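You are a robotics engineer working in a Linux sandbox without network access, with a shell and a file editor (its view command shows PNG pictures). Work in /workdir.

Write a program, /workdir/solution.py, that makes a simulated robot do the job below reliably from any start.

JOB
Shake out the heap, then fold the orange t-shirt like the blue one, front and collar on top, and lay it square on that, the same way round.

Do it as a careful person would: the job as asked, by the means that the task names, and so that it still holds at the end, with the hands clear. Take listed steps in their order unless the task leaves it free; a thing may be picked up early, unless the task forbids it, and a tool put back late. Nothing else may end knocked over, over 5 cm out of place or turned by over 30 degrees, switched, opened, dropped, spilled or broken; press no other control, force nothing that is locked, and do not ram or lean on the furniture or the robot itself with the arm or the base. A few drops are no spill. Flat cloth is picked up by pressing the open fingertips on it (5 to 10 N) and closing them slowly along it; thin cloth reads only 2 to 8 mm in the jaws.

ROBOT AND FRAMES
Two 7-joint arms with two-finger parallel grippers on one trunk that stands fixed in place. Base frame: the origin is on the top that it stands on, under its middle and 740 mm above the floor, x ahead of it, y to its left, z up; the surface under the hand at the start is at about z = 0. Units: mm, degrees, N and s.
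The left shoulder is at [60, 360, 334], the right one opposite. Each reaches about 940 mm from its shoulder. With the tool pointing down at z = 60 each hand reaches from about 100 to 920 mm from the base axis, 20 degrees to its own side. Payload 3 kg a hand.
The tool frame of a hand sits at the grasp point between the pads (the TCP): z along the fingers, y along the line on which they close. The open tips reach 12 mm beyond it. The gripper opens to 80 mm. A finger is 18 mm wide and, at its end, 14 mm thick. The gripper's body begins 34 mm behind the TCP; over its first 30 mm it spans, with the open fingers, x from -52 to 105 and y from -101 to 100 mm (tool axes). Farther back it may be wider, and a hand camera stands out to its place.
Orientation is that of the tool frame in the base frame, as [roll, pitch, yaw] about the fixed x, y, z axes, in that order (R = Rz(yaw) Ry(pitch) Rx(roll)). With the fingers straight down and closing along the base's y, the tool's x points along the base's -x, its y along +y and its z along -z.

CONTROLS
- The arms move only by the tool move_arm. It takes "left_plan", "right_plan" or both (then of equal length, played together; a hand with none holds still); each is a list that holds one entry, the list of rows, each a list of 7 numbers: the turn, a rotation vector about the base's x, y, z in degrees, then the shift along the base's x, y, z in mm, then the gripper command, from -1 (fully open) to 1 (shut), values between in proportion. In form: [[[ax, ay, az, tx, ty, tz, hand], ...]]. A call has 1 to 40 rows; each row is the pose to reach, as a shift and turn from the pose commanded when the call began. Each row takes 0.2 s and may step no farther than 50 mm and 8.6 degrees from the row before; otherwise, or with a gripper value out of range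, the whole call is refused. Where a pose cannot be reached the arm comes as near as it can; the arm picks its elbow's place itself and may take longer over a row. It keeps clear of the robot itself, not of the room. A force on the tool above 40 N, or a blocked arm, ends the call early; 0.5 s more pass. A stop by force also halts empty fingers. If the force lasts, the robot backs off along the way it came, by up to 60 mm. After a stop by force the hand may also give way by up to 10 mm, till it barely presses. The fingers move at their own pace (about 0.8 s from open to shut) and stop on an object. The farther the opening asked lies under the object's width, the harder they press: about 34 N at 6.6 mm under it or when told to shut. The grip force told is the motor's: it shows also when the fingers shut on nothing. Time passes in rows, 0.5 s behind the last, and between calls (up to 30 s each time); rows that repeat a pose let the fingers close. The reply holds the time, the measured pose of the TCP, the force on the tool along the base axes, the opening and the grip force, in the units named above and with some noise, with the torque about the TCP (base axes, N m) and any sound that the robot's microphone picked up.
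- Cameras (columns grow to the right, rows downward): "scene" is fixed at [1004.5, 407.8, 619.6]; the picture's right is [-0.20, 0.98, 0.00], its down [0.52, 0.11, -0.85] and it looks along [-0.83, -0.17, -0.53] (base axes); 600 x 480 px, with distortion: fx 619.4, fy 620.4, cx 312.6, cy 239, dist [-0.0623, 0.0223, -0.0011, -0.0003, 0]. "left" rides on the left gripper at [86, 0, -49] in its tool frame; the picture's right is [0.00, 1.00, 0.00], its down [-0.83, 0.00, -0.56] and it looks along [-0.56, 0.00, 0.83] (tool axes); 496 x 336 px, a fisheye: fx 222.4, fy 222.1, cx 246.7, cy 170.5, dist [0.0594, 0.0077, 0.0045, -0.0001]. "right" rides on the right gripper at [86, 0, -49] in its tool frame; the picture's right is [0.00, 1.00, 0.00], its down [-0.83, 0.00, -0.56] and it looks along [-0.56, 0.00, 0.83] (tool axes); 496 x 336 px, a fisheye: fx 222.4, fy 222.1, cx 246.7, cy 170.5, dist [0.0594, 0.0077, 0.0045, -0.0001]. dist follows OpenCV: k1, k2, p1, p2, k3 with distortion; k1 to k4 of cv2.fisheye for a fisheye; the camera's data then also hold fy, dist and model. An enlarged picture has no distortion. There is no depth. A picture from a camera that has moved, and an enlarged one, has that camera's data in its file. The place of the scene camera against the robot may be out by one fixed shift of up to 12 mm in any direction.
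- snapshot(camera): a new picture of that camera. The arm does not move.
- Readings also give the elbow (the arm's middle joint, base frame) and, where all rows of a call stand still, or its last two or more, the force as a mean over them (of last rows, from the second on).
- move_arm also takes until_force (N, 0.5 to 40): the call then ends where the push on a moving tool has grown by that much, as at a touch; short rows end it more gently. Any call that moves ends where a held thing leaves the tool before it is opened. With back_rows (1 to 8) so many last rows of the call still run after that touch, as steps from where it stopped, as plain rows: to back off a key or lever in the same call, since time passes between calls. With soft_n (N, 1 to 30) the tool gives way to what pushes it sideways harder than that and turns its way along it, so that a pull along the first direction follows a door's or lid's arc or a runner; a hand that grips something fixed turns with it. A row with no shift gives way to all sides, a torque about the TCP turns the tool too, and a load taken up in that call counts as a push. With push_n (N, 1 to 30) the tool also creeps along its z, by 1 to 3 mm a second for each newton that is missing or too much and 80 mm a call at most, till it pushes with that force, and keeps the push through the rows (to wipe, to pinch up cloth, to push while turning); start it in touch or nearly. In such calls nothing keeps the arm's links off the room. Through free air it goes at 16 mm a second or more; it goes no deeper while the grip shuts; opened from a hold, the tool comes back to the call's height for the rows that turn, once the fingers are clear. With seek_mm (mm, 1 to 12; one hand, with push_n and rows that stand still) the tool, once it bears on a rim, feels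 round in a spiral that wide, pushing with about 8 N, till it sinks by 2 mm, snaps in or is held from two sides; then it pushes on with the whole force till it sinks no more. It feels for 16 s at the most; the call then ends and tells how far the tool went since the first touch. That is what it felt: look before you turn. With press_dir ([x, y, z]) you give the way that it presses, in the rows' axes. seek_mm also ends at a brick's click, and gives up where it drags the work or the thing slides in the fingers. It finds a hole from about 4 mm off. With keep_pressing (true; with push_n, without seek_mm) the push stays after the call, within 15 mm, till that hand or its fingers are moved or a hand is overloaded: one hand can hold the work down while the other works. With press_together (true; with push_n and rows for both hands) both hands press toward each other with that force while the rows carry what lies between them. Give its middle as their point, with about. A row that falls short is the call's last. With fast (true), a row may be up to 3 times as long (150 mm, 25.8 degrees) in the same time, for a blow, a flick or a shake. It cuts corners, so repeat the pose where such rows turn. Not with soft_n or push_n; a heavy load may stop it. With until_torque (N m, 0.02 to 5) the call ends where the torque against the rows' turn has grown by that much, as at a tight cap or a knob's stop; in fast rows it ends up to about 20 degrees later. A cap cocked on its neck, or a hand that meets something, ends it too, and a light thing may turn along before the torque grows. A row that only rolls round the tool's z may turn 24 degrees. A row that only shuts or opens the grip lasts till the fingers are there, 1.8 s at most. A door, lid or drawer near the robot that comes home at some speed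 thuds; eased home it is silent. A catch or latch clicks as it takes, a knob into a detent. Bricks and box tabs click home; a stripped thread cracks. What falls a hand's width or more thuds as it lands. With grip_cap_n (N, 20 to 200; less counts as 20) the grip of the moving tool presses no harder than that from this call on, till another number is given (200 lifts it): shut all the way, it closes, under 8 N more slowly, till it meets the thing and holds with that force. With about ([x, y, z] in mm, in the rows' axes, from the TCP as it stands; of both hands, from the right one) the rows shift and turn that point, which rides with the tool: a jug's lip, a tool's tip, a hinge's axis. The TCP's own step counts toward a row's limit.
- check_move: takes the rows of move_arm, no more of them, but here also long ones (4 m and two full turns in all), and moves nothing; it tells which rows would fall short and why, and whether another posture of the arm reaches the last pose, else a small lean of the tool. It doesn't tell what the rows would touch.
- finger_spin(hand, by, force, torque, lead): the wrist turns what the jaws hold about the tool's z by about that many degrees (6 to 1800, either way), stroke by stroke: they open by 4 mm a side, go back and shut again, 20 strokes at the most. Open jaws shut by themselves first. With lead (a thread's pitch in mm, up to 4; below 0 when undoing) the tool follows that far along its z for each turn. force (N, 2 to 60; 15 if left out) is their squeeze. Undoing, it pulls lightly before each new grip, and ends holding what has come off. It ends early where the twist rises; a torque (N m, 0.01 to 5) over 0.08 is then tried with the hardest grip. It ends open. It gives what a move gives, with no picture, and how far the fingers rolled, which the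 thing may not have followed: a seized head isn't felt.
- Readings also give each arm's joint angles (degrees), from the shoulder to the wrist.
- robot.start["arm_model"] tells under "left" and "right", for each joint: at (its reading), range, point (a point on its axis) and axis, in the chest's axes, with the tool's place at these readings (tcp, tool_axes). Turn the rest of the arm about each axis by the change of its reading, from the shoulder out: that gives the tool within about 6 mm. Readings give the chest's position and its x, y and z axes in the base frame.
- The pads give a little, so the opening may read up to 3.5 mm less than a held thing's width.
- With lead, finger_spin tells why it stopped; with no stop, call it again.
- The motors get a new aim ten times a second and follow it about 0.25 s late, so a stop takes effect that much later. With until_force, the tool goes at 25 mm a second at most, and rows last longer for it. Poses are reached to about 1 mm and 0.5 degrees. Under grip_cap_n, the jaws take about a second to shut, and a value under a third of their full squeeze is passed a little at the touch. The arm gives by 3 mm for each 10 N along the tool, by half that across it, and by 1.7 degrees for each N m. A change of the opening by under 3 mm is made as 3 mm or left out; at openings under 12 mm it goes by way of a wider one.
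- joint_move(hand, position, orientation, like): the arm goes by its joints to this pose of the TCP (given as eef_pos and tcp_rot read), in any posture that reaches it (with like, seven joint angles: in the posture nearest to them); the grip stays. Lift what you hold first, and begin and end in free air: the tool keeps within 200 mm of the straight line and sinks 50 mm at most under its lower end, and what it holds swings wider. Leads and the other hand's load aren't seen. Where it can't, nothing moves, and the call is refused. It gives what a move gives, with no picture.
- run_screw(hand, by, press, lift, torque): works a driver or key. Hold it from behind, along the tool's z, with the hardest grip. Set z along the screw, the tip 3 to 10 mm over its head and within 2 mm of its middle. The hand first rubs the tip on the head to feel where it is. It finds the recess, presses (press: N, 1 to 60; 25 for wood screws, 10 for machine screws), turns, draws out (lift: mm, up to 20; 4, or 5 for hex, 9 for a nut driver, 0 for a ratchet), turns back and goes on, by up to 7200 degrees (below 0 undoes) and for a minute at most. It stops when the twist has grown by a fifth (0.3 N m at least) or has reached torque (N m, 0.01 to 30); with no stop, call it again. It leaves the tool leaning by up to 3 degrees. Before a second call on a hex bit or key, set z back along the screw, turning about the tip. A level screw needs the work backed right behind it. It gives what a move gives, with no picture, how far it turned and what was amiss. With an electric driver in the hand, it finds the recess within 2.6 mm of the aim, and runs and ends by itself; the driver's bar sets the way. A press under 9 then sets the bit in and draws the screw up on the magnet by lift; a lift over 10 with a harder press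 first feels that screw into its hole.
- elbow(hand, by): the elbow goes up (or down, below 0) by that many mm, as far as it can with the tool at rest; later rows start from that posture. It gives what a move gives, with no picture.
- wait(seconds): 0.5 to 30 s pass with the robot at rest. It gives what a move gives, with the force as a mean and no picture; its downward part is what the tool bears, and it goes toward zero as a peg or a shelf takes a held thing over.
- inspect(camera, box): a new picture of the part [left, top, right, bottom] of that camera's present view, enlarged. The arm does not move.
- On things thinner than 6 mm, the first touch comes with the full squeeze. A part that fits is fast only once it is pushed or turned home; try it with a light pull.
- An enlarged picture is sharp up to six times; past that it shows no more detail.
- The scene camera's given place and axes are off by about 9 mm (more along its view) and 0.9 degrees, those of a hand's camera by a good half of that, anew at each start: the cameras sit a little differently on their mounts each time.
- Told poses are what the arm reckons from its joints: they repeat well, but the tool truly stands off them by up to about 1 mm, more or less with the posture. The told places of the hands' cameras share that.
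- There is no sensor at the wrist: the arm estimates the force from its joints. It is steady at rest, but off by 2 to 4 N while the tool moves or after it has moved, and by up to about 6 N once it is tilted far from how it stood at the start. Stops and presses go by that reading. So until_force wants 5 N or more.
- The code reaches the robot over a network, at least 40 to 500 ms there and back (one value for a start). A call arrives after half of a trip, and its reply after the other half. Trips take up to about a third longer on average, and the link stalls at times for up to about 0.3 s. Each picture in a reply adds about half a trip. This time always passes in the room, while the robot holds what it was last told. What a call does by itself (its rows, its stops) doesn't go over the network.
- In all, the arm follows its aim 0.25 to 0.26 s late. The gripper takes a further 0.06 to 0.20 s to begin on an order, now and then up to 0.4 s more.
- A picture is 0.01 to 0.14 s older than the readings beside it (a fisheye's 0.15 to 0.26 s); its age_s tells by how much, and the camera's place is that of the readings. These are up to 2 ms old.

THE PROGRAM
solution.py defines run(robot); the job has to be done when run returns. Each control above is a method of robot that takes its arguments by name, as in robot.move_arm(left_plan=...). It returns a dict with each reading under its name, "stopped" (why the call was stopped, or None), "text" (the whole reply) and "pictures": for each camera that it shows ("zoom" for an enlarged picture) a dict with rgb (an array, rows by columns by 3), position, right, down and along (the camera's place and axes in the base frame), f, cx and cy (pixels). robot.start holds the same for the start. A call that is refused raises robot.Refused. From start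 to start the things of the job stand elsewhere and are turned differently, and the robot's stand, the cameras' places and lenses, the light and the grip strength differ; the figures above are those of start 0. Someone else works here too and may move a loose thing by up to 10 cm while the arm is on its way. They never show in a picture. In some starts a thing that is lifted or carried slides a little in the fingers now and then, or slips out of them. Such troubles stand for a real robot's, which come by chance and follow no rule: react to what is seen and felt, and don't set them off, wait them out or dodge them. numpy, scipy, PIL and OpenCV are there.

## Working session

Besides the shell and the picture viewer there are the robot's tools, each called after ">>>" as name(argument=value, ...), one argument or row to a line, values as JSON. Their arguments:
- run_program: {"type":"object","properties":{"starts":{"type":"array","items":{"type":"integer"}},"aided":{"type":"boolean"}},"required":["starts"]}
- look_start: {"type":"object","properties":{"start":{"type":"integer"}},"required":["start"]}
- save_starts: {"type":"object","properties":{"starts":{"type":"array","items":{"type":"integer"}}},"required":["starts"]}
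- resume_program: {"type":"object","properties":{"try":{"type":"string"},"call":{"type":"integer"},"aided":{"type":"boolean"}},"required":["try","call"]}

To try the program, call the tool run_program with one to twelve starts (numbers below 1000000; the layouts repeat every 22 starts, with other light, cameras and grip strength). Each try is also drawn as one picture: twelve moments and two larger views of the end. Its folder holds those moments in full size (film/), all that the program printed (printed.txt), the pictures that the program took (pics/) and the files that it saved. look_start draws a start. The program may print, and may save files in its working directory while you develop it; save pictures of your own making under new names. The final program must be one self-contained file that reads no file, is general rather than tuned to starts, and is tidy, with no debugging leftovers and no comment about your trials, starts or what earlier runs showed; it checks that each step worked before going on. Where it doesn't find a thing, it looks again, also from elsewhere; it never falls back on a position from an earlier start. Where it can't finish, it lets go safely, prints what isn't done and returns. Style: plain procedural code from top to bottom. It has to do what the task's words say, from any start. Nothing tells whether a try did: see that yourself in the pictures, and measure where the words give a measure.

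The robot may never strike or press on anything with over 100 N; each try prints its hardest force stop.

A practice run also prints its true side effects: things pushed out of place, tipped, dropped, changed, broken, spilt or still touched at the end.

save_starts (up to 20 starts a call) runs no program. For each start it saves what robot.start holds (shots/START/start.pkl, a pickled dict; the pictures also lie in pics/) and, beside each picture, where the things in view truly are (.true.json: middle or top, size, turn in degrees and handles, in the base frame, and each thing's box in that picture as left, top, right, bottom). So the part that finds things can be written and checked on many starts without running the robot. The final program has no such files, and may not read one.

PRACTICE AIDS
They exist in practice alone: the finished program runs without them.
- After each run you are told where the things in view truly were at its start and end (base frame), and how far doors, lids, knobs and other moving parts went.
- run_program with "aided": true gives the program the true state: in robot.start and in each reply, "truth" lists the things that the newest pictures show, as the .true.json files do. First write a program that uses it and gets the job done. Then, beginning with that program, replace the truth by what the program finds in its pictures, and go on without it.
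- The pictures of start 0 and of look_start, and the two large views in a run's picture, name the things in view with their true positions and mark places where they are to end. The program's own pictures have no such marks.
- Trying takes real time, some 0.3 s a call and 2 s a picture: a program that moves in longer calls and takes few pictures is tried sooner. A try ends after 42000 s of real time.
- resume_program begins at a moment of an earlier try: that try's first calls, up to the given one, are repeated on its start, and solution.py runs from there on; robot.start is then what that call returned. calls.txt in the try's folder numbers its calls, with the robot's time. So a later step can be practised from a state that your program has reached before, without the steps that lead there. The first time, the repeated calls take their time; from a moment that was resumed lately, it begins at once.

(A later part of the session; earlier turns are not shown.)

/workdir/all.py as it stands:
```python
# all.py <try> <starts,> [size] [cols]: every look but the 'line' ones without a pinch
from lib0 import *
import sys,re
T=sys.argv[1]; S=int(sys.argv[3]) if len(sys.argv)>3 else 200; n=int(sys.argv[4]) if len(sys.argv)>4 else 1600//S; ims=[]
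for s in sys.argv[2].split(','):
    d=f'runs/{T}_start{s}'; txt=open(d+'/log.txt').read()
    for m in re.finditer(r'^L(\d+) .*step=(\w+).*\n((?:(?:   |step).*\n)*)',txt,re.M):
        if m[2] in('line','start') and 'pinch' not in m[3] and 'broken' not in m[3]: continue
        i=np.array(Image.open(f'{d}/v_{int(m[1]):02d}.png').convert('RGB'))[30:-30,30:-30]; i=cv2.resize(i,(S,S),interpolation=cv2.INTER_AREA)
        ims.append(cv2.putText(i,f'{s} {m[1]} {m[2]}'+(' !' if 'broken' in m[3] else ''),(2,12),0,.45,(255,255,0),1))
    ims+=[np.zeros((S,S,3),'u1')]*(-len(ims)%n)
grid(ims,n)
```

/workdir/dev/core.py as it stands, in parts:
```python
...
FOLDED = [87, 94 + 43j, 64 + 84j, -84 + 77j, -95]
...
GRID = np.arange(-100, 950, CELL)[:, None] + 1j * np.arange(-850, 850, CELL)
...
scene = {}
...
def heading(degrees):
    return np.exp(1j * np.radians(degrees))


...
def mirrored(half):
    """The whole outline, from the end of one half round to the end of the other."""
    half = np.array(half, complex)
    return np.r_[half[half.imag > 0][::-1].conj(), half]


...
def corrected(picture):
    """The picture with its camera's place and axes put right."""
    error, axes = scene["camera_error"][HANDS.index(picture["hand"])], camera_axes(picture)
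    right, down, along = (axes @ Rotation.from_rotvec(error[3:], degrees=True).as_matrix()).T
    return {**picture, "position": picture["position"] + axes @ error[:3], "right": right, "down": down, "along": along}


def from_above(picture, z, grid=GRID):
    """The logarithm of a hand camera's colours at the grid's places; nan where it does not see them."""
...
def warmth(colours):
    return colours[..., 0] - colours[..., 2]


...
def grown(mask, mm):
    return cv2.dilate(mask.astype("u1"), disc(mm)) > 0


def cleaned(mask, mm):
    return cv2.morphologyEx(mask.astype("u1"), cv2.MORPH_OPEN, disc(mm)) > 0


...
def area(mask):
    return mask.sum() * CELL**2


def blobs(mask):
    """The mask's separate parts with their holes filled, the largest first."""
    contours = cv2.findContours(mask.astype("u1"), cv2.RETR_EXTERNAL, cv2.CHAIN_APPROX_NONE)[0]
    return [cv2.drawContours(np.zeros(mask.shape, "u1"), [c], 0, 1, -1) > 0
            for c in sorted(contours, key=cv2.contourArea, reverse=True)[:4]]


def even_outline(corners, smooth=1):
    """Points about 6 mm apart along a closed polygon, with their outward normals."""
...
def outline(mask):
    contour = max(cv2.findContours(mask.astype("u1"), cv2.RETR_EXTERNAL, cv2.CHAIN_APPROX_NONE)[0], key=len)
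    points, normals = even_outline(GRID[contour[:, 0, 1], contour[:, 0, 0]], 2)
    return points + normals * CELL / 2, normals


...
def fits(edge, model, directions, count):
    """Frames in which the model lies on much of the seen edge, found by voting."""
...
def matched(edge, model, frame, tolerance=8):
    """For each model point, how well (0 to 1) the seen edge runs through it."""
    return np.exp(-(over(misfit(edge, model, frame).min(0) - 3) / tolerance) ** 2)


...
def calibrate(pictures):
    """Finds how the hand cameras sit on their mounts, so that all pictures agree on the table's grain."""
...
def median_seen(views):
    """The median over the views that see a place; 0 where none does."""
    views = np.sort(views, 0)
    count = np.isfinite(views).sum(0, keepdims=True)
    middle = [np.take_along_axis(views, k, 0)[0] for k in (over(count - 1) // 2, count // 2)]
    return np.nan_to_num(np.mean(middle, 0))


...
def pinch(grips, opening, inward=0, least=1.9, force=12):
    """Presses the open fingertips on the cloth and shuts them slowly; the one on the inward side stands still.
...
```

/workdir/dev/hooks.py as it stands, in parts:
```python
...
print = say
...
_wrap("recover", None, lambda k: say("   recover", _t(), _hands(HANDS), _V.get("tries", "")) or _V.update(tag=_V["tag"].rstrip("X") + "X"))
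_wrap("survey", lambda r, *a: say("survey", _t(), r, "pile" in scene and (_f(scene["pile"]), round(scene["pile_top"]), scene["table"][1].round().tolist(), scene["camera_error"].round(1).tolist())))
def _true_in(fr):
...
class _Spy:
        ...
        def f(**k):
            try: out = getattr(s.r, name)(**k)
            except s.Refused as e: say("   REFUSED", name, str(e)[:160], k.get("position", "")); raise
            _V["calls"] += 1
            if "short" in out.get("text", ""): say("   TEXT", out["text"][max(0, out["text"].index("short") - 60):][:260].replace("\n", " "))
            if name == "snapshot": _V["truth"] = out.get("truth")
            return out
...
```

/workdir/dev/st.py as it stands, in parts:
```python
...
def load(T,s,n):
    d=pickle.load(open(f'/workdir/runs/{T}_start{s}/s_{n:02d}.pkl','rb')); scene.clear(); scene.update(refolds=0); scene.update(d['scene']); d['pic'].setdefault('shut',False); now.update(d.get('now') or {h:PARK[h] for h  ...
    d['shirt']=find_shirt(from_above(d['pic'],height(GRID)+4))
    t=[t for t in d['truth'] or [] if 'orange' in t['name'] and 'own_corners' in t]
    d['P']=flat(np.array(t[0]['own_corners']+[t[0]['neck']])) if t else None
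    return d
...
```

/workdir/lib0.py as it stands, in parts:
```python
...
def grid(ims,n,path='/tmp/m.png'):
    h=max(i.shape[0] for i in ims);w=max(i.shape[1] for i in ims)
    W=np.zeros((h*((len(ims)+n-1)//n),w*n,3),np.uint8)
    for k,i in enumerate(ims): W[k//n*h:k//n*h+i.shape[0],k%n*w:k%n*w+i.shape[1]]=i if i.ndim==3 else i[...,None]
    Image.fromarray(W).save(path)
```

```bash
cd /workdir; sed -n '/step=hem/,$p' runs/070_start1300/log.txt | cut -c1-330; cat dev/all.py
```

```text
L16 t=387 c=178 real=4511 step=hem mid (369,95) area 111 print 0 whole True held []
   fit 88 0.95 (518,202)@36
   top (5,-3)@-2 True [[167, 222, 208], [166, 211, 198]]
   widths [[167, 222, 208, 189, 146, 143, 145, 143, 143, 143, 141], [166, 211, 198, 189, 145, 145, 145, 145, 144, 145, 145]] []
   pinch t=405 c=185 l[329, 292, 17, 36, 16, 12] op 2.3 r[185, 98, 16, 36, 9, 7] op 3.2 [z18.2 F-0 2.3] [z16.9 F0 3.2]
   release t=407 c=186 l[454, 133, 30, 36, 16, 12] op 2.3 r[223, 46, 30, 36, 0, 0] op 3.2
L17 t=416 c=191 real=4606 step=sleeve mid (384,57) area 88 print 0 whole True held []
   widths [[82, 80, 81, 81, 83, 84, 84, 84, 84, 84, 73], [145, 214, 198, 189, 145, 145, 145, 145, 142, 145, 145]] []
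   pinch t=436 c=198 l[548, 6, 15, -144, 0, 0] op 3.2 r[299, -98, 14, 36, 0, 0] op 3.5 [z15.8 F-0 3.2] [z15.6 F1 3.5]
   release t=439 c=199 l[449, 156, 30, -144, 0, 0] op 3.2 r[257, -40, 30, 36, 0, 0] op 3.5
L18 t=448 c=204 real=4695 step=sleeve mid (361,90) area 60 print 0 whole True held []
   widths [[86, 84, 84, 84, 84, 84, 85, 87, 84, 84, 72], [81, 84, 79, 78, 81, 79, 78, 77, 76, 75, 77]] []
   pinch t=479 c=217 l[204, 51, 17, -54, 0, 0] op 1.4 r[269, -55, 15, 126, 0, 0] op 2.0 [z18.5 F9 1.7] [z18.6 F7 0.0] [z19.3 F4 STOP 1.4] [z16.6 F3 2.0]
step broken off: the left hand holds no cloth
   recover t=483 c=218 l[447, 230, 38, -54, -4, 6] op 0.0 r[521, 127, 38, 126, 6, -8] op 2.0 ['[z18.5 F9', '1.7]', '[z18.6 F7', '0.0]', '[z19.3 F4 STOP', '1.4]', '[z16.6 F3', '2.0]']
L19 t=498 c=227 real=4919 step=halfX mid (428,129) area 37 print 0 whole True held []
   widths [[86, 83, 80, 81, 74, 45, 0, 0, 0, 0, 0], [85, 96, 99, 98, 98, 89, 0, 0, 0, 0, 0]] []
   pile (550,-187)@141 []
step broken off: the left hand holds no cloth
   recover t=552 c=251 l[353, 142, 19, -62, -5, 4] op 46.4 r[412, 31, 16, 118, 5, -16] op 3.8 ['[z19.1 F3', '4.3]', '[z18.8 F3', '4.1]', '[z18.6 F1', '3.2]', '[z19.5 F1', '2.9]', '[z19.5 F1', '3.8]', '[z19.2 F2', '3.8]']
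L20 t=567 c=260 real=5242 step=foldedX mid (458,132) area 35 print 0 whole True held []
   widths [[69, 70, 72, 66, 18, 0, 0, 0, 0, 0, 0], [108, 108, 105, 105, 92, 0, 0, 0, 0, 0, 0]] []
step broken off: the left hand holds no cloth
   recover t=621 c=285 l[391, 159, 19, -69, -5, 4] op 46.1 r[438, 39, 20, 111, 2, -13] op 46.4 ['[z19.0 F1', '4.6]', '[z19.1 F2', '4.1]', '[z19.0 F2', '0.9]', '[z19.3 F2', '0.0]', '[z19.0 F2', '0.0]', '[z19.2 F0', '0.0]']
L21 t=635 c=294 real=5589 step=foldedX mid (486,131) area 30 print 0 whole True held []
   pinch t=646 c=298 l[577, 103, 21, -75, 0, 0] op 3.8 [z22.4 F3 STOP 3.8]
   laid line (277,-49)@-112 270 span 0 off pile 206 t=656 c=301 l[380, 200, 150, -112, 0, 0] op 3.5
   pile (545,-184)@141 []
L22 t=661 c=304 real=5749 step=line mid (333,112) area 30 print 0 whole False held ['left']
   pinch t=678 c=311 r[288, -11, 14, 90, 0, 0] op 4.6 [z15.7 F1 4.6]
time limit
end t=678 c=311 real=5817cat: dev/all.py: No such file or directory
```

```bash
cd /workdir; ls *.py; cat all.py; ls runs/070_start1318/pics | head -20; cat dev/st.py; cat runs/070_start1299/calls.txt | sed -n 58,90p
```

```text
all.py
bystep.py
cm.py
fold.py
fold2.py
fold3.py
hang.py
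held.py
lib0.py
pilemove.py
res.py
sheet.py
sheet2.py
solution.py
v1.py
xs.py
xv.py
zv.py
# all.py <try> <starts,> [size] [cols]: every look but the 'line' ones without a pinch
from lib0 import *
import sys,re
T=sys.argv[1]; S=int(sys.argv[3]) if len(sys.argv)>3 else 200; n=int(sys.argv[4]) if len(sys.argv)>4 else 1600//S; ims=[]
for s in sys.argv[2].split(','):
    d=f'runs/{T}_start{s}'; txt=open(d+'/log.txt').read()
    for m in re.finditer(r'^L(\d+) .*step=(\w+).*\n((?:(?:   |step).*\n)*)',txt,re.M):
        if m[2] in('line','start') and 'pinch' not in m[3] and 'broken' not in m[3]: continue
        i=np.array(Image.open(f'{d}/v_{int(m[1]):02d}.png').convert('RGB'))[30:-30,30:-30]; i=cv2.resize(i,(S,S),interpolation=cv2.INTER_AREA)
        ims.append(cv2.putText(i,f'{s} {m[1]} {m[2]}'+(' !' if 'broken' in m[3] else ''),(2,12),0,.45,(255,255,0),1))
    ims+=[np.zeros((S,S,3),'u1')]*(-len(ims)%n)
grid(ims,n)
000_left.json
000_left.png
000_right.json
000_right.png
000_scene.json
000_scene.png
005_left.json
005_left.png
006_right.json
006_right.png
011_left.json
011_left.png
012_right.json
012_right.png
017_left.json
017_left.png
018_right.json
018_right.png
024_left.json
024_left.png
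# helpers to replay perception on saved looks
import pickle,sys,glob,re,numpy as np,cv2
src=open('/workdir/dev/core.py').read().replace("    return np.min(np.broadcast_arrays(*margins), 0)","    now['m']=(list(poses),np.array(np.broadcast_arrays(*margins))); return np.min(np.broadcast_arrays(*margins), 0)")
exec(src)
def why(j=None):
    hs,m=now['m']; m=m.reshape(len(m),-1) if j is None else m[:,j].reshape(len(m),-1); i,k=np.unravel_index(m.argmin(),m.shape)
    return (["arms"]+[h+x for h in hs for x in ("near","far","twist","wristpole","base","trunk","pile")])[i]+f"@{k} {m.min():.0f}"
def load(T,s,n):
    d=pickle.load(open(f'/workdir/runs/{T}_start{s}/s_{n:02d}.pkl','rb')); scene.clear(); scene.update(refolds=0); scene.update(d['scene']); d['pic'].setdefault('shut',False); now.update(d.get('now') or {h:PARK[h] for h in HANDS})
    d['shirt']=find_shirt(from_above(d['pic'],height(GRID)+4))
    t=[t for t in d['truth'] or [] if 'orange' in t['name'] and 'own_corners' in t]
    d['P']=flat(np.array(t[0]['own_corners']+[t[0]['neck']])) if t else None
    return d
def looks(Ts,steps):
    for T in Ts:
        for f in sorted(glob.glob(f'/workdir/runs/{T}_start*/log.txt')):
            s=f.split('start')[-1].split('/')[0]
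            for m in re.finditer(r'^L(\d+) .*step=(\w+)(.*)',open(f).read(),re.M):
                if m[2] in steps: yield T,s,int(m[1]),m[2],m[3]
58 108.9 s snapshot
59 113.2 s joint_move
60 116.2 s joint_move
61 117.3 s move_arm
62 119.8 s move_arm
63 121.3 s move_arm
64 123.2 s joint_move
65 124.3 s wait
66 124.3 s snapshot
67 125.4 s wait
68 130.1 s joint_move
69 131.1 s wait
70 131.2 s snapshot
71 137.2 s joint_move
72 138.3 s move_arm
73 142.3 s move_arm
74 143.7 s move_arm
75 146.2 s joint_move
76 147.3 s wait
77 147.3 s snapshot
78 148.5 s wait
79 151.5 s joint_move
80 152.6 s wait
81 152.6 s snapshot
82 157.1 s joint_move
83 158.2 s move_arm
84 162.3 s move_arm
85 163.7 s move_arm
86 165.7 s joint_move
87 166.8 s wait
88 166.8 s snapshot
89 167.9 s wait
90 170.5 s joint_move
```

View /workdir/runs/070_start1299/film.png

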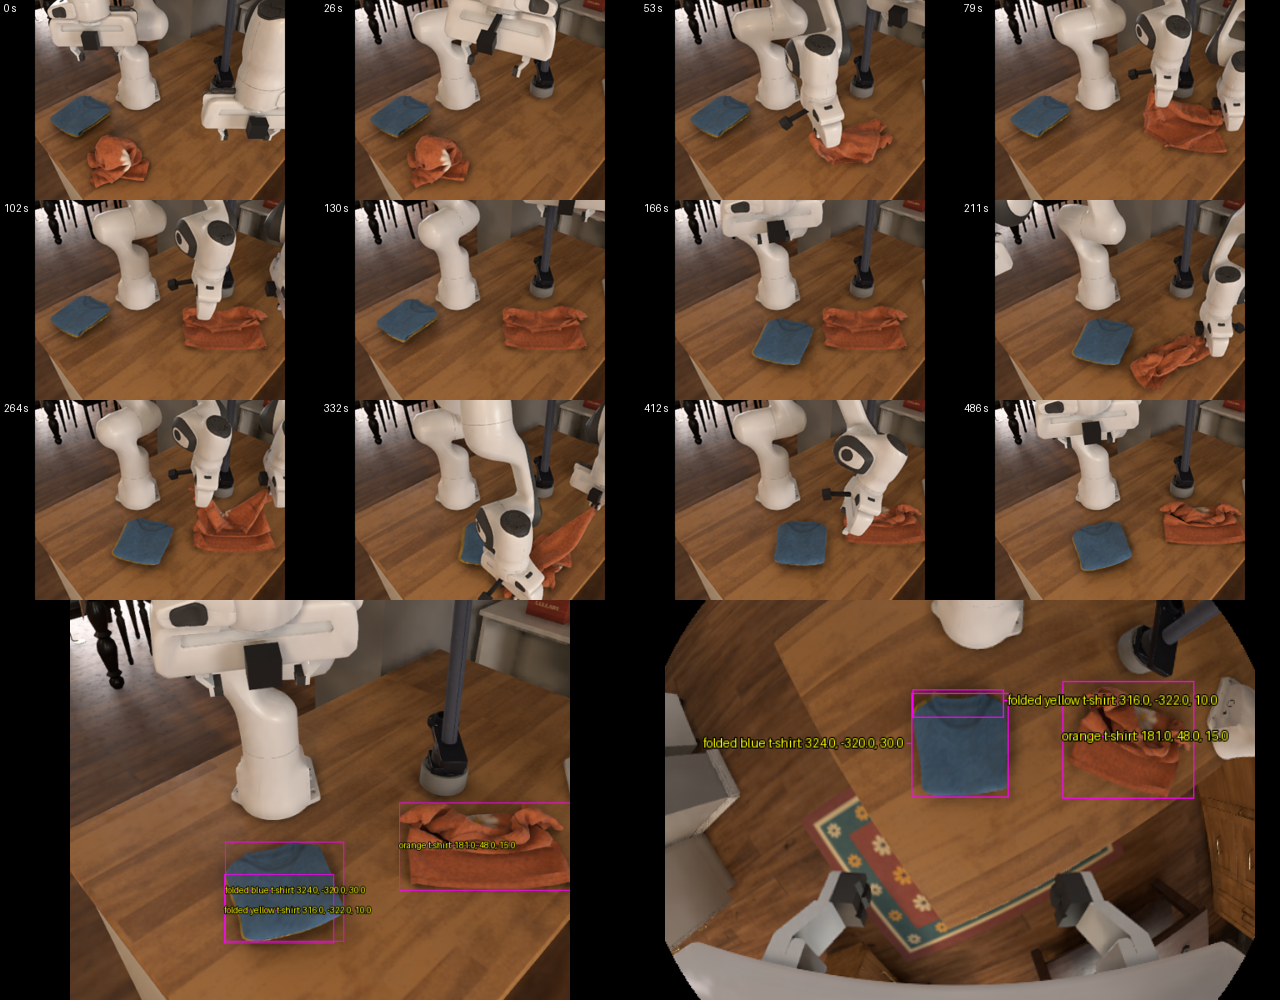

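```bash
cd /workdir; cat runs/070_start1318/pics/005_left.json | head -c 900; echo; ls runs/070_start1318/pics | grep png | head -45 | tr '\n' ' '; cat lib0.py; cat > /tmp/a.py <<'E'
import sys; sys.path.insert(0,'/workdir')
from lib0 import *
import glob
fs=sorted(glob.glob('/workdir/runs/070_start1318/pics/*.png'))[3:9]
grid([np.array(Image.open(f).convert('RGB')) for f in fs],2)
E
python /tmp/a.py
```

```text
{"position": [399.7, 200.0, 618.1], "right": [-0.0015, 1.0, -0.0], "down": [0.977, 0.0016, 0.2132], "along": [0.2132, 0.0004, -0.977], "f": 222.4, "cx": 246.7, "cy": 170.5, "fy": 222.1, "dist": [0.0594, 0.0077, 0.0045, -0.0001], "model": "fisheye", "age_s": 0.173}
000_left.png 000_right.png 000_scene.png 005_left.png 006_right.png 011_left.png 012_right.png 017_left.png 018_right.png 024_left.png 025_right.png 030_left.png 031_right.png 036_left.png 037_right.png 043_left.png 044_right.png 049_left.png 050_right.png 055_left.png 056_right.png 062_left.png 063_right.png 068_left.png 069_right.png 074_left.png 075_right.png 081_left.png 082_right.png 087_left.png 088_right.png 093_left.png 094_right.png 099_left.png 100_right.png 105_left.png 106_right.png 111_left.png 112_right.png 117_left.png 125_left.png 129_left.png 141_right.png 151_left.png 152_right.png import numpy as np, cv2, pickle, json
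def project(p,P):
    P=np.asarray(P,float); d=P-np.asarray(p['position'])
    x=d@np.asarray(p['right']);y=d@np.asarray(p['down']);z=d@np.asarray(p['along'])
    m=p.get('model'); k=p.get('dist')
    if m=='fisheye':
        r=np.hypot(x,y)+1e-9; t=np.arctan2(r,z); td=t*(1+k[0]*t**2+k[1]*t**4+k[2]*t**6+k[3]*t**8)
        u=x/r*td; v=y/r*td; ok=t<1.25
    else:
        zz=np.maximum(z,1e-3);u=x/zz;v=y/zz; r2=u*u+v*v; ok=(z>1)&(r2<1.5)
        if k is not None:
            s=1+k[0]*r2+k[1]*r2**2+k[4]*r2**3
            u,v=u*s+2*k[2]*u*v+k[3]*(r2+2*u*u), v*s+k[2]*(r2+2*v*v)+2*k[3]*u*v
    return p['cx']+p['f']*u, p['cy']+p.get('fy',p['f'])*v, ok
def topview(p,x0,x1,y0,y1,res=2,z=0):
    # rows: x from x1 down to x0; columns: y from y1 to y0
    X,Y=np.meshgrid(np.arange(x1,x0,-res),np.arange(y1,y0,-res),indexing='ij')
    u,v,ok=project(p,np.stack([X,Y,np.full_like(X,z)],-1))
    u=np.where(ok,u,-10);v=np.where(ok,v,-10)
    return cv2.remap(np.ascontiguousarray(p['rgb']),u.astype('f4'),v.astype('f4'),cv2.INTER_LINEAR)
from PIL import Image
def load(path):
    p=json.load(open(path.replace('.png','.json'))); p['rgb']=np.array(Image.open(path).convert('RGB')); return p
def grid(ims,n,path='/tmp/m.png'):
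    h=max(i.shape[0] for i in ims);w=max(i.shape[1] for i in ims)
    W=np.zeros((h*((len(ims)+n-1)//n),w*n,3),np.uint8)
    for k,i in enumerate(ims): W[k//n*h:k//n*h+i.shape[0],k%n*w:k%n*w+i.shape[1]]=i if i.ndim==3 else i[...,None]
    Image.fromarray(W).save(path)
```

View /tmp/m.png

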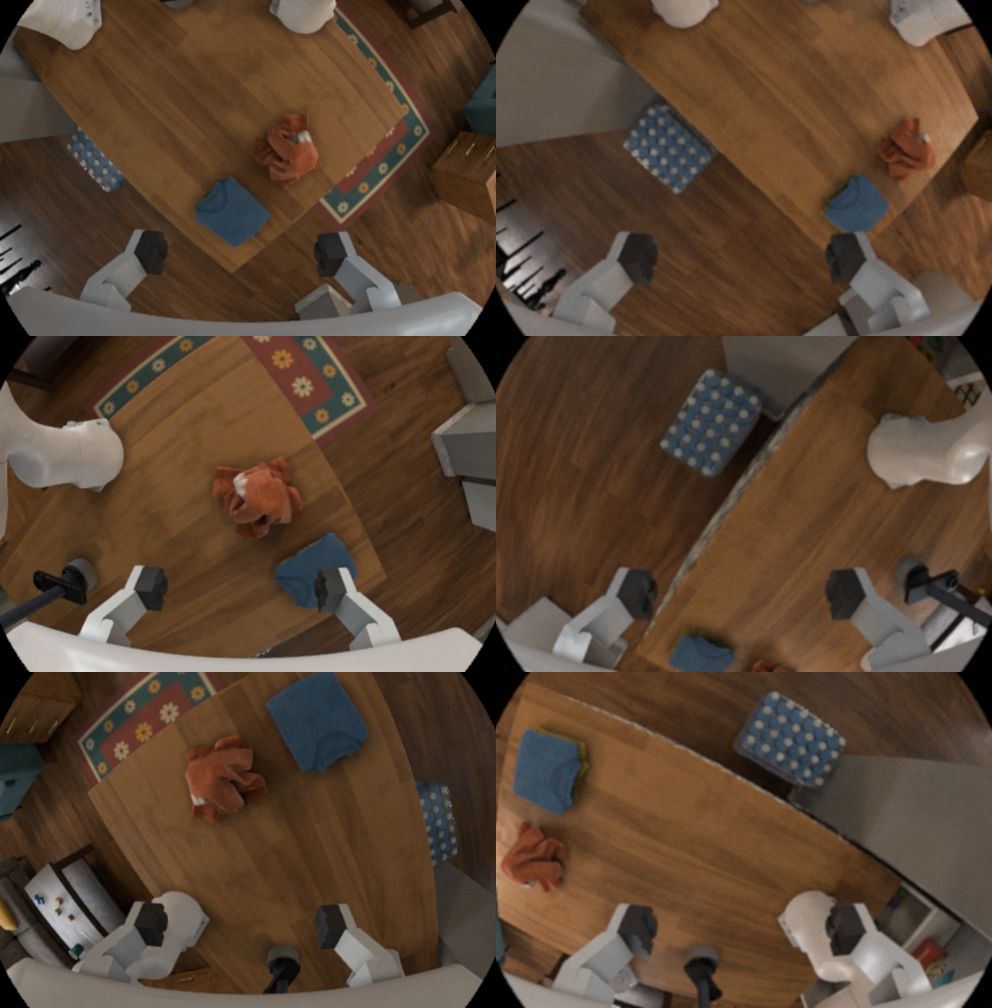

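```bash
cd /workdir; cat > dev/t30.py <<'E'
# replay surveys: t30.py <try> <start> [n surveys]
import sys,json,glob; sys.path.insert(0,'/workdir/dev')
from st import *
from PIL import Image
def pic(f):
    p=json.load(open(f.replace('.png','.json'))); p['rgb']=np.array(Image.open(f).convert('RGB')); p['hand']='left' if 'left' in f else 'right'; p['shut']=False; p['position']=np.array(p['position']); return p
fs=sorted(glob.glob(f'/workdir/runs/{sys.argv[1]}_start{sys.argv[2]}/pics/*.png'))[3:]
for k in range(int(sys.argv[3])):
    P=[pic(f) for f in fs[6*k:6*k+6]]; calibrate(P); P=[corrected(p) for p in P]
    model=even_outline(mirrored(FOLDED)); views=[from_above(p,30) for p in P]
    for blob in blobs(cleaned(median_seen([warmth(v) for v in views]) < -0.1, 10)):
        edge=outline(blob); fr=fits(edge, model, heading(np.arange(0, 360, 5)), 1)[0]; near=grown(blob,25)
        print(k,GRID[blob].mean().round(),area(blob),matched(edge,model,fr).mean().round(2),[(np.isfinite(v[near]).mean().round(2).item(),round(area(near & (warmth(v) < -0.1)) / area(blob),2).item()) for v in views], scene['camera_error'].round(1).tolist())
E
python dev/t30.py 070 1318 3; python all.py 070 1300 260 6
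```

```text
0 (660+160j) 28837.5 0.99 [(0.76, 0.82), (0.85, 0.91), (0.34, 0.3), (0.0, 0.0), (0.96, 1.01), (0.94, 1.0)] [[4.7, 1.1, -14.5, -0.0, 0.1, -0.5], [1.2, 3.7, 2.4, -0.5, 0.1, 0.2]]
1 (660+160j) 28706.25 1.0 [(0.78, 0.83), (0.91, 0.96), (0.25, 0.19), (0.0, 0.0), (0.98, 1.01), (0.95, 1.0)] [[4.7, 1.6, -14.7, 0.0, 0.1, -0.5], [1.5, 4.5, 2.8, -0.4, 0.1, 0.2]]
2 (658+160j) 28337.5 0.94 [(0.76, 0.82), (0.68, 0.73), (0.46, 0.45), (0.0, 0.0), (0.86, 0.93), (0.85, 0.95)] [[3.9, 1.0, -14.5, -0.0, 0.2, -0.5], [2.2, 4.8, 2.5, -0.3, 0.0, 0.2]]
```

```bash
cd /workdir; cat > vv.py <<'E'
# vv.py <size> <cols> try:start:n,n ... : chosen looks (n may also be a file name)
from lib0 import *
import sys
S=int(sys.argv[1]); ims=[]
for a in sys.argv[3:]:
    T,s,ns=a.split(':')
    for n in ns.split(','):
        i=np.array(Image.open(f'runs/{T}_start{s}/'+(f'v_{int(n):02d}.png' if n.isdigit() else n+'.png')).convert('RGB'))
        if n.isdigit(): i=i[40:-40,40:-40]
        ims.append(cv2.putText(cv2.resize(i,(S,S),interpolation=cv2.INTER_AREA),f'{s} {n}',(2,12),0,.45,(255,255,0),1))
grid(ims,int(sys.argv[2]))
E
python vv.py 300 5 070:1300:16,17,18,19,20 070:1301:12,14,15,x_01hang,z_16 070:1305:12,14,15,x_01hang,z_16 070:1315:8,10,11,x_01hang,z_12
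```

```text
(no output)
```

View /tmp/m.png

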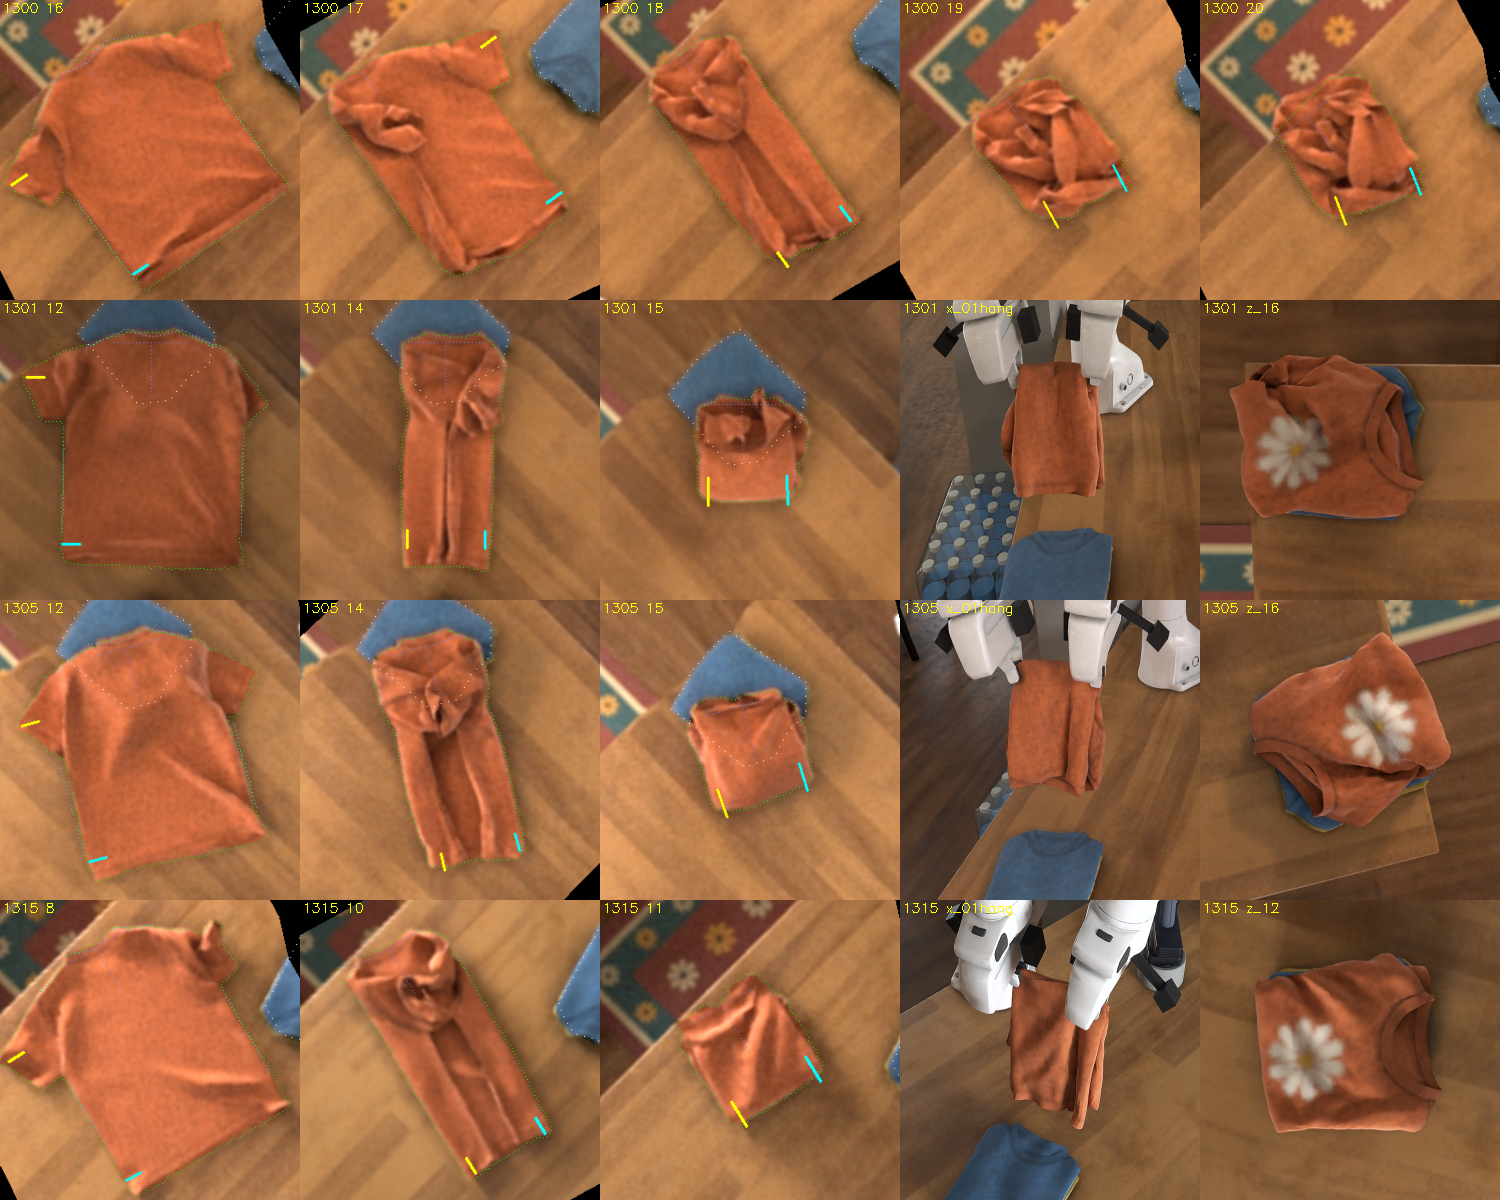

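```bash
cd /workdir; cat > dev/t31.py <<'E'
# per fold attempt: sleeve reaches, pinch openings, verdict
import re,glob,sys
for T in sys.argv[1].split(','):
  for f in sorted(glob.glob(f'/workdir/runs/{T}_start*/log.txt')):
    s=f.split('start')[-1].split('/')[0]; txt=open(f).read()
    for part in re.split(r'^(?=L\d+ .*step=hem)',txt,flags=re.M)[1:]:
        m=re.search(r'top \S+ (\w+) (\[\[.*\]\])',part)
        if not m or 'widths' not in part: continue
        w=eval(m[2]); part=re.split(r'^L\d+ .*step=line',part,flags=re.M)[0]
        out=[]
        for blk in re.split(r'^(?=L\d+ )',part,flags=re.M):
            p=re.search(r'   pinch.*',blk); r=re.search(r'   (release|recover).*',blk)
            st=re.search(r'step=(\w+)',blk)
            if st and st[1]!='hem': out.append(st[1][:2].upper()+('X' if st[1][-1]=='X' else ''))
            if p: out.append('/'.join(re.findall(r'op ([\d.]+)',p[0]))+('*'*(p[0].count('[z')-p[0].count(' op '))))
        v=re.search(r'   folded (OK|\[.*?\])(?: wr ([\d.]+))?',part)
        print(T,s,re.match(r'L(\d+)',part)[1],max(w[0][1:]),max(w[1][1:]),' '.join(out),'=>',v and (v[1][:40],v[2]))
E
python dev/t31.py 067,068,069,070; grep -h "^L" runs/070_start1318/log.txt | awk '{print $2,$4}' | tr '\n' ' '
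```

```text
067 1232 6 173 167 1.8/3.8** SL 4.0/2.4** SL 2.6/3.2** HA 4.6/4.2** FO => ('OK', None)
067 1234 11 214 211 2.5/2.5**** SL 3.2/2.5** SL 4.4/2.3** HA 8.2/7.0** FO PU PU => ('OK', None)
067 1236 6 196 189 3.9/3.0**** SL 2.5/2.8** SL 3.0/3.0** HA 6.7/8.1** FO => ('OK', None)
067 1245 6 204 180 3.0/4.2**** SL 1.9/2.5** SL 2.7/3.8** HA 6.8/6.3** FO => ('OK', None)
067 1248 11 186 165 2.1/3.9** SL 4.4/2.8** SL 4.1/3.6** HA 6.4/3.7**** FO => None
068 1257 8 170 197 4.6/3.4** SL 3.0/4.2** SL 3.0/1.9** HA 6.1/7.2** FO PU PU => ('OK', None)
068 1261 6 180 161 2.6/2.3** SL 2.6/4.0** SL 4.3/3.0** HA 6.9/3.6****** FO => None
068 1262 16 185 169 2.2/1.9** SL 3.8/4.1**** SL 2.7* CO 3.8/3.0** => None
068 1263 7 186 204 2.5/2.7** SL 2.1/3.8** SL 2.5/3.4** HA 5.2/6.7** FO PU => ('OK', None)
068 1264 6 218 214 2.4/2.0** SL 2.3/3.2** SL 5.0/3.7** HA 7.3/7.3** FO => None
068 1268 7 212 151 3.1/2.1****** SL 3.5/3.2** SL 3.2* SL 5.3* => None
068 1268 15 188 184 3.4/2.9** SL 3.6/2.2** SL 3.2/4.1****** HA => None
068 1271 8 187 171 5.9/2.5** SL 3.1/3.6** SL 2.8/2.8** HA 7.3/7.8** FO => None
069 1279 13 193 163 2.4/3.7** SL 3.5/1.9** SL 3.2/2.4**** HA FOX 7.0/4.0**** FO 4.2* => ('["it lies off the pile\'s edges"]', None)
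069 1281 11 194 200 3.4/3.6****** SL 1.9/2.1** SL 3.6* CO 3.2/2.5** HA FOX 6.6/1.5** FOX 3.4* => None
069 1282 7 205 203 4.6/4.6**** SL 3.2/4.1** SL 3.2/3.5** HA 6.1/4.1** FO FOX 3.5***** => ('["its size differs from the blue one\'s",', None)
069 1282 23 210 169 2.6/4.3** SL 3.2/4.1** SL 3.5/2.6** HA 6.4/4.9** FO PU => ('OK', None)
069 1284 6 195 162 2.4/4.8** SL 2.4/3.1** SL 4.1/3.4** HA 5.1/7.5** FO 6.8* => ('["it lies off the pile\'s edges"]', None)
069 1286 7 223 228 1.9/3.5** SLX 2.4* SL 1.8/4.0** SL 4.3* CO 2.6/3.8** HA FOX 7.0/7.2** FO PU => ('OK', None)
069 1288 13 187 207 2.7/2.0** SL 2.3/2.7** SL 3.1/4.3** HA 6.2/7.4** FO PU => ('OK', None)
069 1291 8 182 202 2.3/3.3****** SL 3.6* SL 2.6/4.3** SL HAX 2.6/2.6** HA 6.6/5.3** FOX 7.3* => None
069 1291 24 202 176 3.0/3.3**** SL 2.6/3.0**** SL 3.6/2.0** HA 4.0/6.3** FO 5.9* => ('["its size differs from the blue one\'s",', None)
069 1293 8 221 205 2.3/2.6** SL 3.2/2.8** SL 3.8/3.4** HA 6.8/7.2** FO 4.8* => ('[\'it lies askew\', "it lies off the pile\'', None)
069 1293 23 184 176 3.0/2.2** SL 2.0/3.4** SL 3.5* CO 2.2/3.8** HA 7.7/8.9** FO 4.9* => ('[\'it lies askew\', "it lies off the pile\'', None)
069 1294 16 184 189 6.0/3.5** SL 2.3/3.2** SL 3.7/3.0** HA 6.9/5.3** FO => ('OK', None)
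069 1295 6 156 158 3.0/2.6** SL 3.7/4.3** SL 2.7/4.4** HA 4.0/4.3**** FO 4.5* => ("['a part of it sticks out']", None)
069 1295 16 187 186 4.1/2.5** SL 2.4/3.8**** SL 2.8/4.0** HA FOX 6.2/3.6** FO => ('["its size differs from the blue one\'s",', None)
070 1298 6 181 193 2.5/2.8 SL 3.4/3.1 SL 2.8 SL 2.5/1.9** HA FOX 6.5/18.9 FO => ('OK', '0.8')
070 1300 16 222 211 2.3/3.2 SL 3.2/3.5 SL 1.4/2.0** HAX FOX FOX 3.8 => None
070 1301 12 207 184 3.9/4.8* SL 2.0/3.9 SL 2.7/3.4 HA 6.3/4.8 FO 2.9 => ("['it is not smooth']", '2.33')
070 1304 8 180 209 2.2/3.0 SL 2.5/4.2 SL 3.5/2.5 HA 6.0/6.8 FO PU PU => ('OK', '1.21')
070 1305 12 189 198 2.0/3.7 SL 2.4/3.7 SL 4.1/3.1 HA 6.1/7.5 FO 4.1 => ("['it is not smooth', 'it lies askew']", '3.48')
070 1307 7 170 190 2.1/2.3* SL 2.1/2.9 SL 4.2 SL 2.7/2.5 HA 7.1/6.3 FO PU => ('OK', '1.26')
070 1311 12 196 168 2.3/2.9 SL 4.4/2.7 SL 3.4 CO 2.7/2.7 HA 7.1/8.2 FO => ('OK', '1.34')
070 1314 11 174 169 2.3/4.5* SL 2.8/2.5* SL 2.5 SL 3.4/2.8 HA 7.5/5.0 FO => ('OK', '2.04')
070 1315 8 223 191 2.5/3.6* SL 2.5/3.6 SL 3.4/3.6 HA 7.3/6.7 FO 2.5 => ("['it is not smooth']", '3.4')
070 1318 12 164 183 2.5/2.6 SL 2.9/3.1* SL 2.6 SL 4.3 SL 2.5/3.0 HA 6.8/6.1 FO PU => ('OK', '1.24')
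070 1319 6 173 185 3.4/2.7 SL 2.1/2.1 SL 2.3 CO 3.6/3.8 HA 7.0/5.9 FO => ('OK', '1.39')
t=170 real=187 t=188 real=207 t=215 real=579 t=235 real=921 t=259 real=1273 t=272 real=1363 t=311 real=1711 t=338 real=1995 t=360 real=2469 t=386 real=2848 t=400 real=2918 t=442 real=3339 t=476 real=3639 t=510 real=4003 t=526 real=4119 t=544 real=4226 t=573 real=4334 t=614 real=4615 t=627 real=4654 
```

```bash
cd /workdir; python dev/t26.py 067,068,069 7 | cut -c1-10,55-200
```

```text
1232 10 ti213 181 true 135 194 (88.0, 0.27) jut 8 7 4 14 edges 1 9 8 -6 []
1234 15 ti195 176 true 165 163 (80.0, 0.27) jut 7 6 3 6 edges -14 -9 12 7 []
1236 10 ti191 176 true 149 165 (88.0, 0.26) jut 9 5 4 3 edges -14 22 6 -7 ['askew', 'edges']
1245 10 ti209 187 true 181 179 (78.0, 0.3) jut 9 4 2 7 edges 4 5 7 3 []
1248 15 ti203 195 true 169 187 (81.0, 0.29) jut 6 14 3 12 edges 8 9 -4 6 ['smooth']
1257 12 ti206 168 true 129 200 (86.0, 0.26) jut 9 6 4 14 edges 0 -6 8 -7 []
1261 10 tiize 207 188 true 196 156 (82.0, 0.28) jut 11 11 8 10 edges 16 -1 -5 7 []
1263 11 ti89 181 true 129 164 (81.0, 0.25) jut 8 9 3 11 edges -12 6 5 -5 ['smooth']
1264 10 ti205 198 true 177 186 (78.0, 0.28) jut 11 12 5 12 edges -12 16 24 -3 ['place', 'edges']
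1271 12 tize 201 178 true 178 153 (81.0, 0.27) jut 16 9 7 3 edges -1 -5 29 15 ['place', 'askew', 'edges']
1279 18 ti size 221 196 true 156 168 (87.0, 0.3) jut 11 26 10 5 edges 28 9 -7 9 ['out', 'edges']
1282 11 tiize 196 189 true 140 165 (78.0, 0.27) jut 8 10 6 7 edges -7 14 3 -3 ['smooth']
1282 27 tiize 202 182 true 150 178 (81.0, 0.27) jut 7 7 6 8 edges -3 6 10 -3 []
1284 10 tiize 199 191 true 149 164 (86.0, 0.27) jut 11 14 4 14 edges -11 15 22 -3 ['edges']
1286 14 tiize 201 177 true 175 168 (84.0, 0.27) jut 8 3 6 7 edges -7 15 7 -3 []
1288 17 tiize 210 188 true 141 184 (85.0, 0.29) jut 9 9 3 12 edges 10 15 5 -8 []
1291 28 tize 211 183 true 139 173 (83.0, 0.27) jut 11 14 5 6 edges 5 12 9 -9 []
1293 12 tiize 194 175 true 171 172 (74.0, 0.28) jut 9 2 4 3 edges -24 -12 30 22 ['askew', 'edges']
1293 28 tiize 190 199 true 188 143 (80.0, 0.29) jut 7 3 3 7 edges -34 8 39 22 ['askew', 'edges']
1294 20 tiize 211 190 true 141 188 (90.0, 0.28) jut 9 8 2 14 edges -1 -1 12 11 []
1295 10 tize 228 189 true 151 173 (83.0, 0.3) jut 6 22 7 14 edges 11 11 22 -3 ["one's", 'out', 'edges']
1295 21 tize 209 193 true 145 187 (85.0, 0.29) jut 8 21 8 8 edges 12 7 -3 8 ['out']
```

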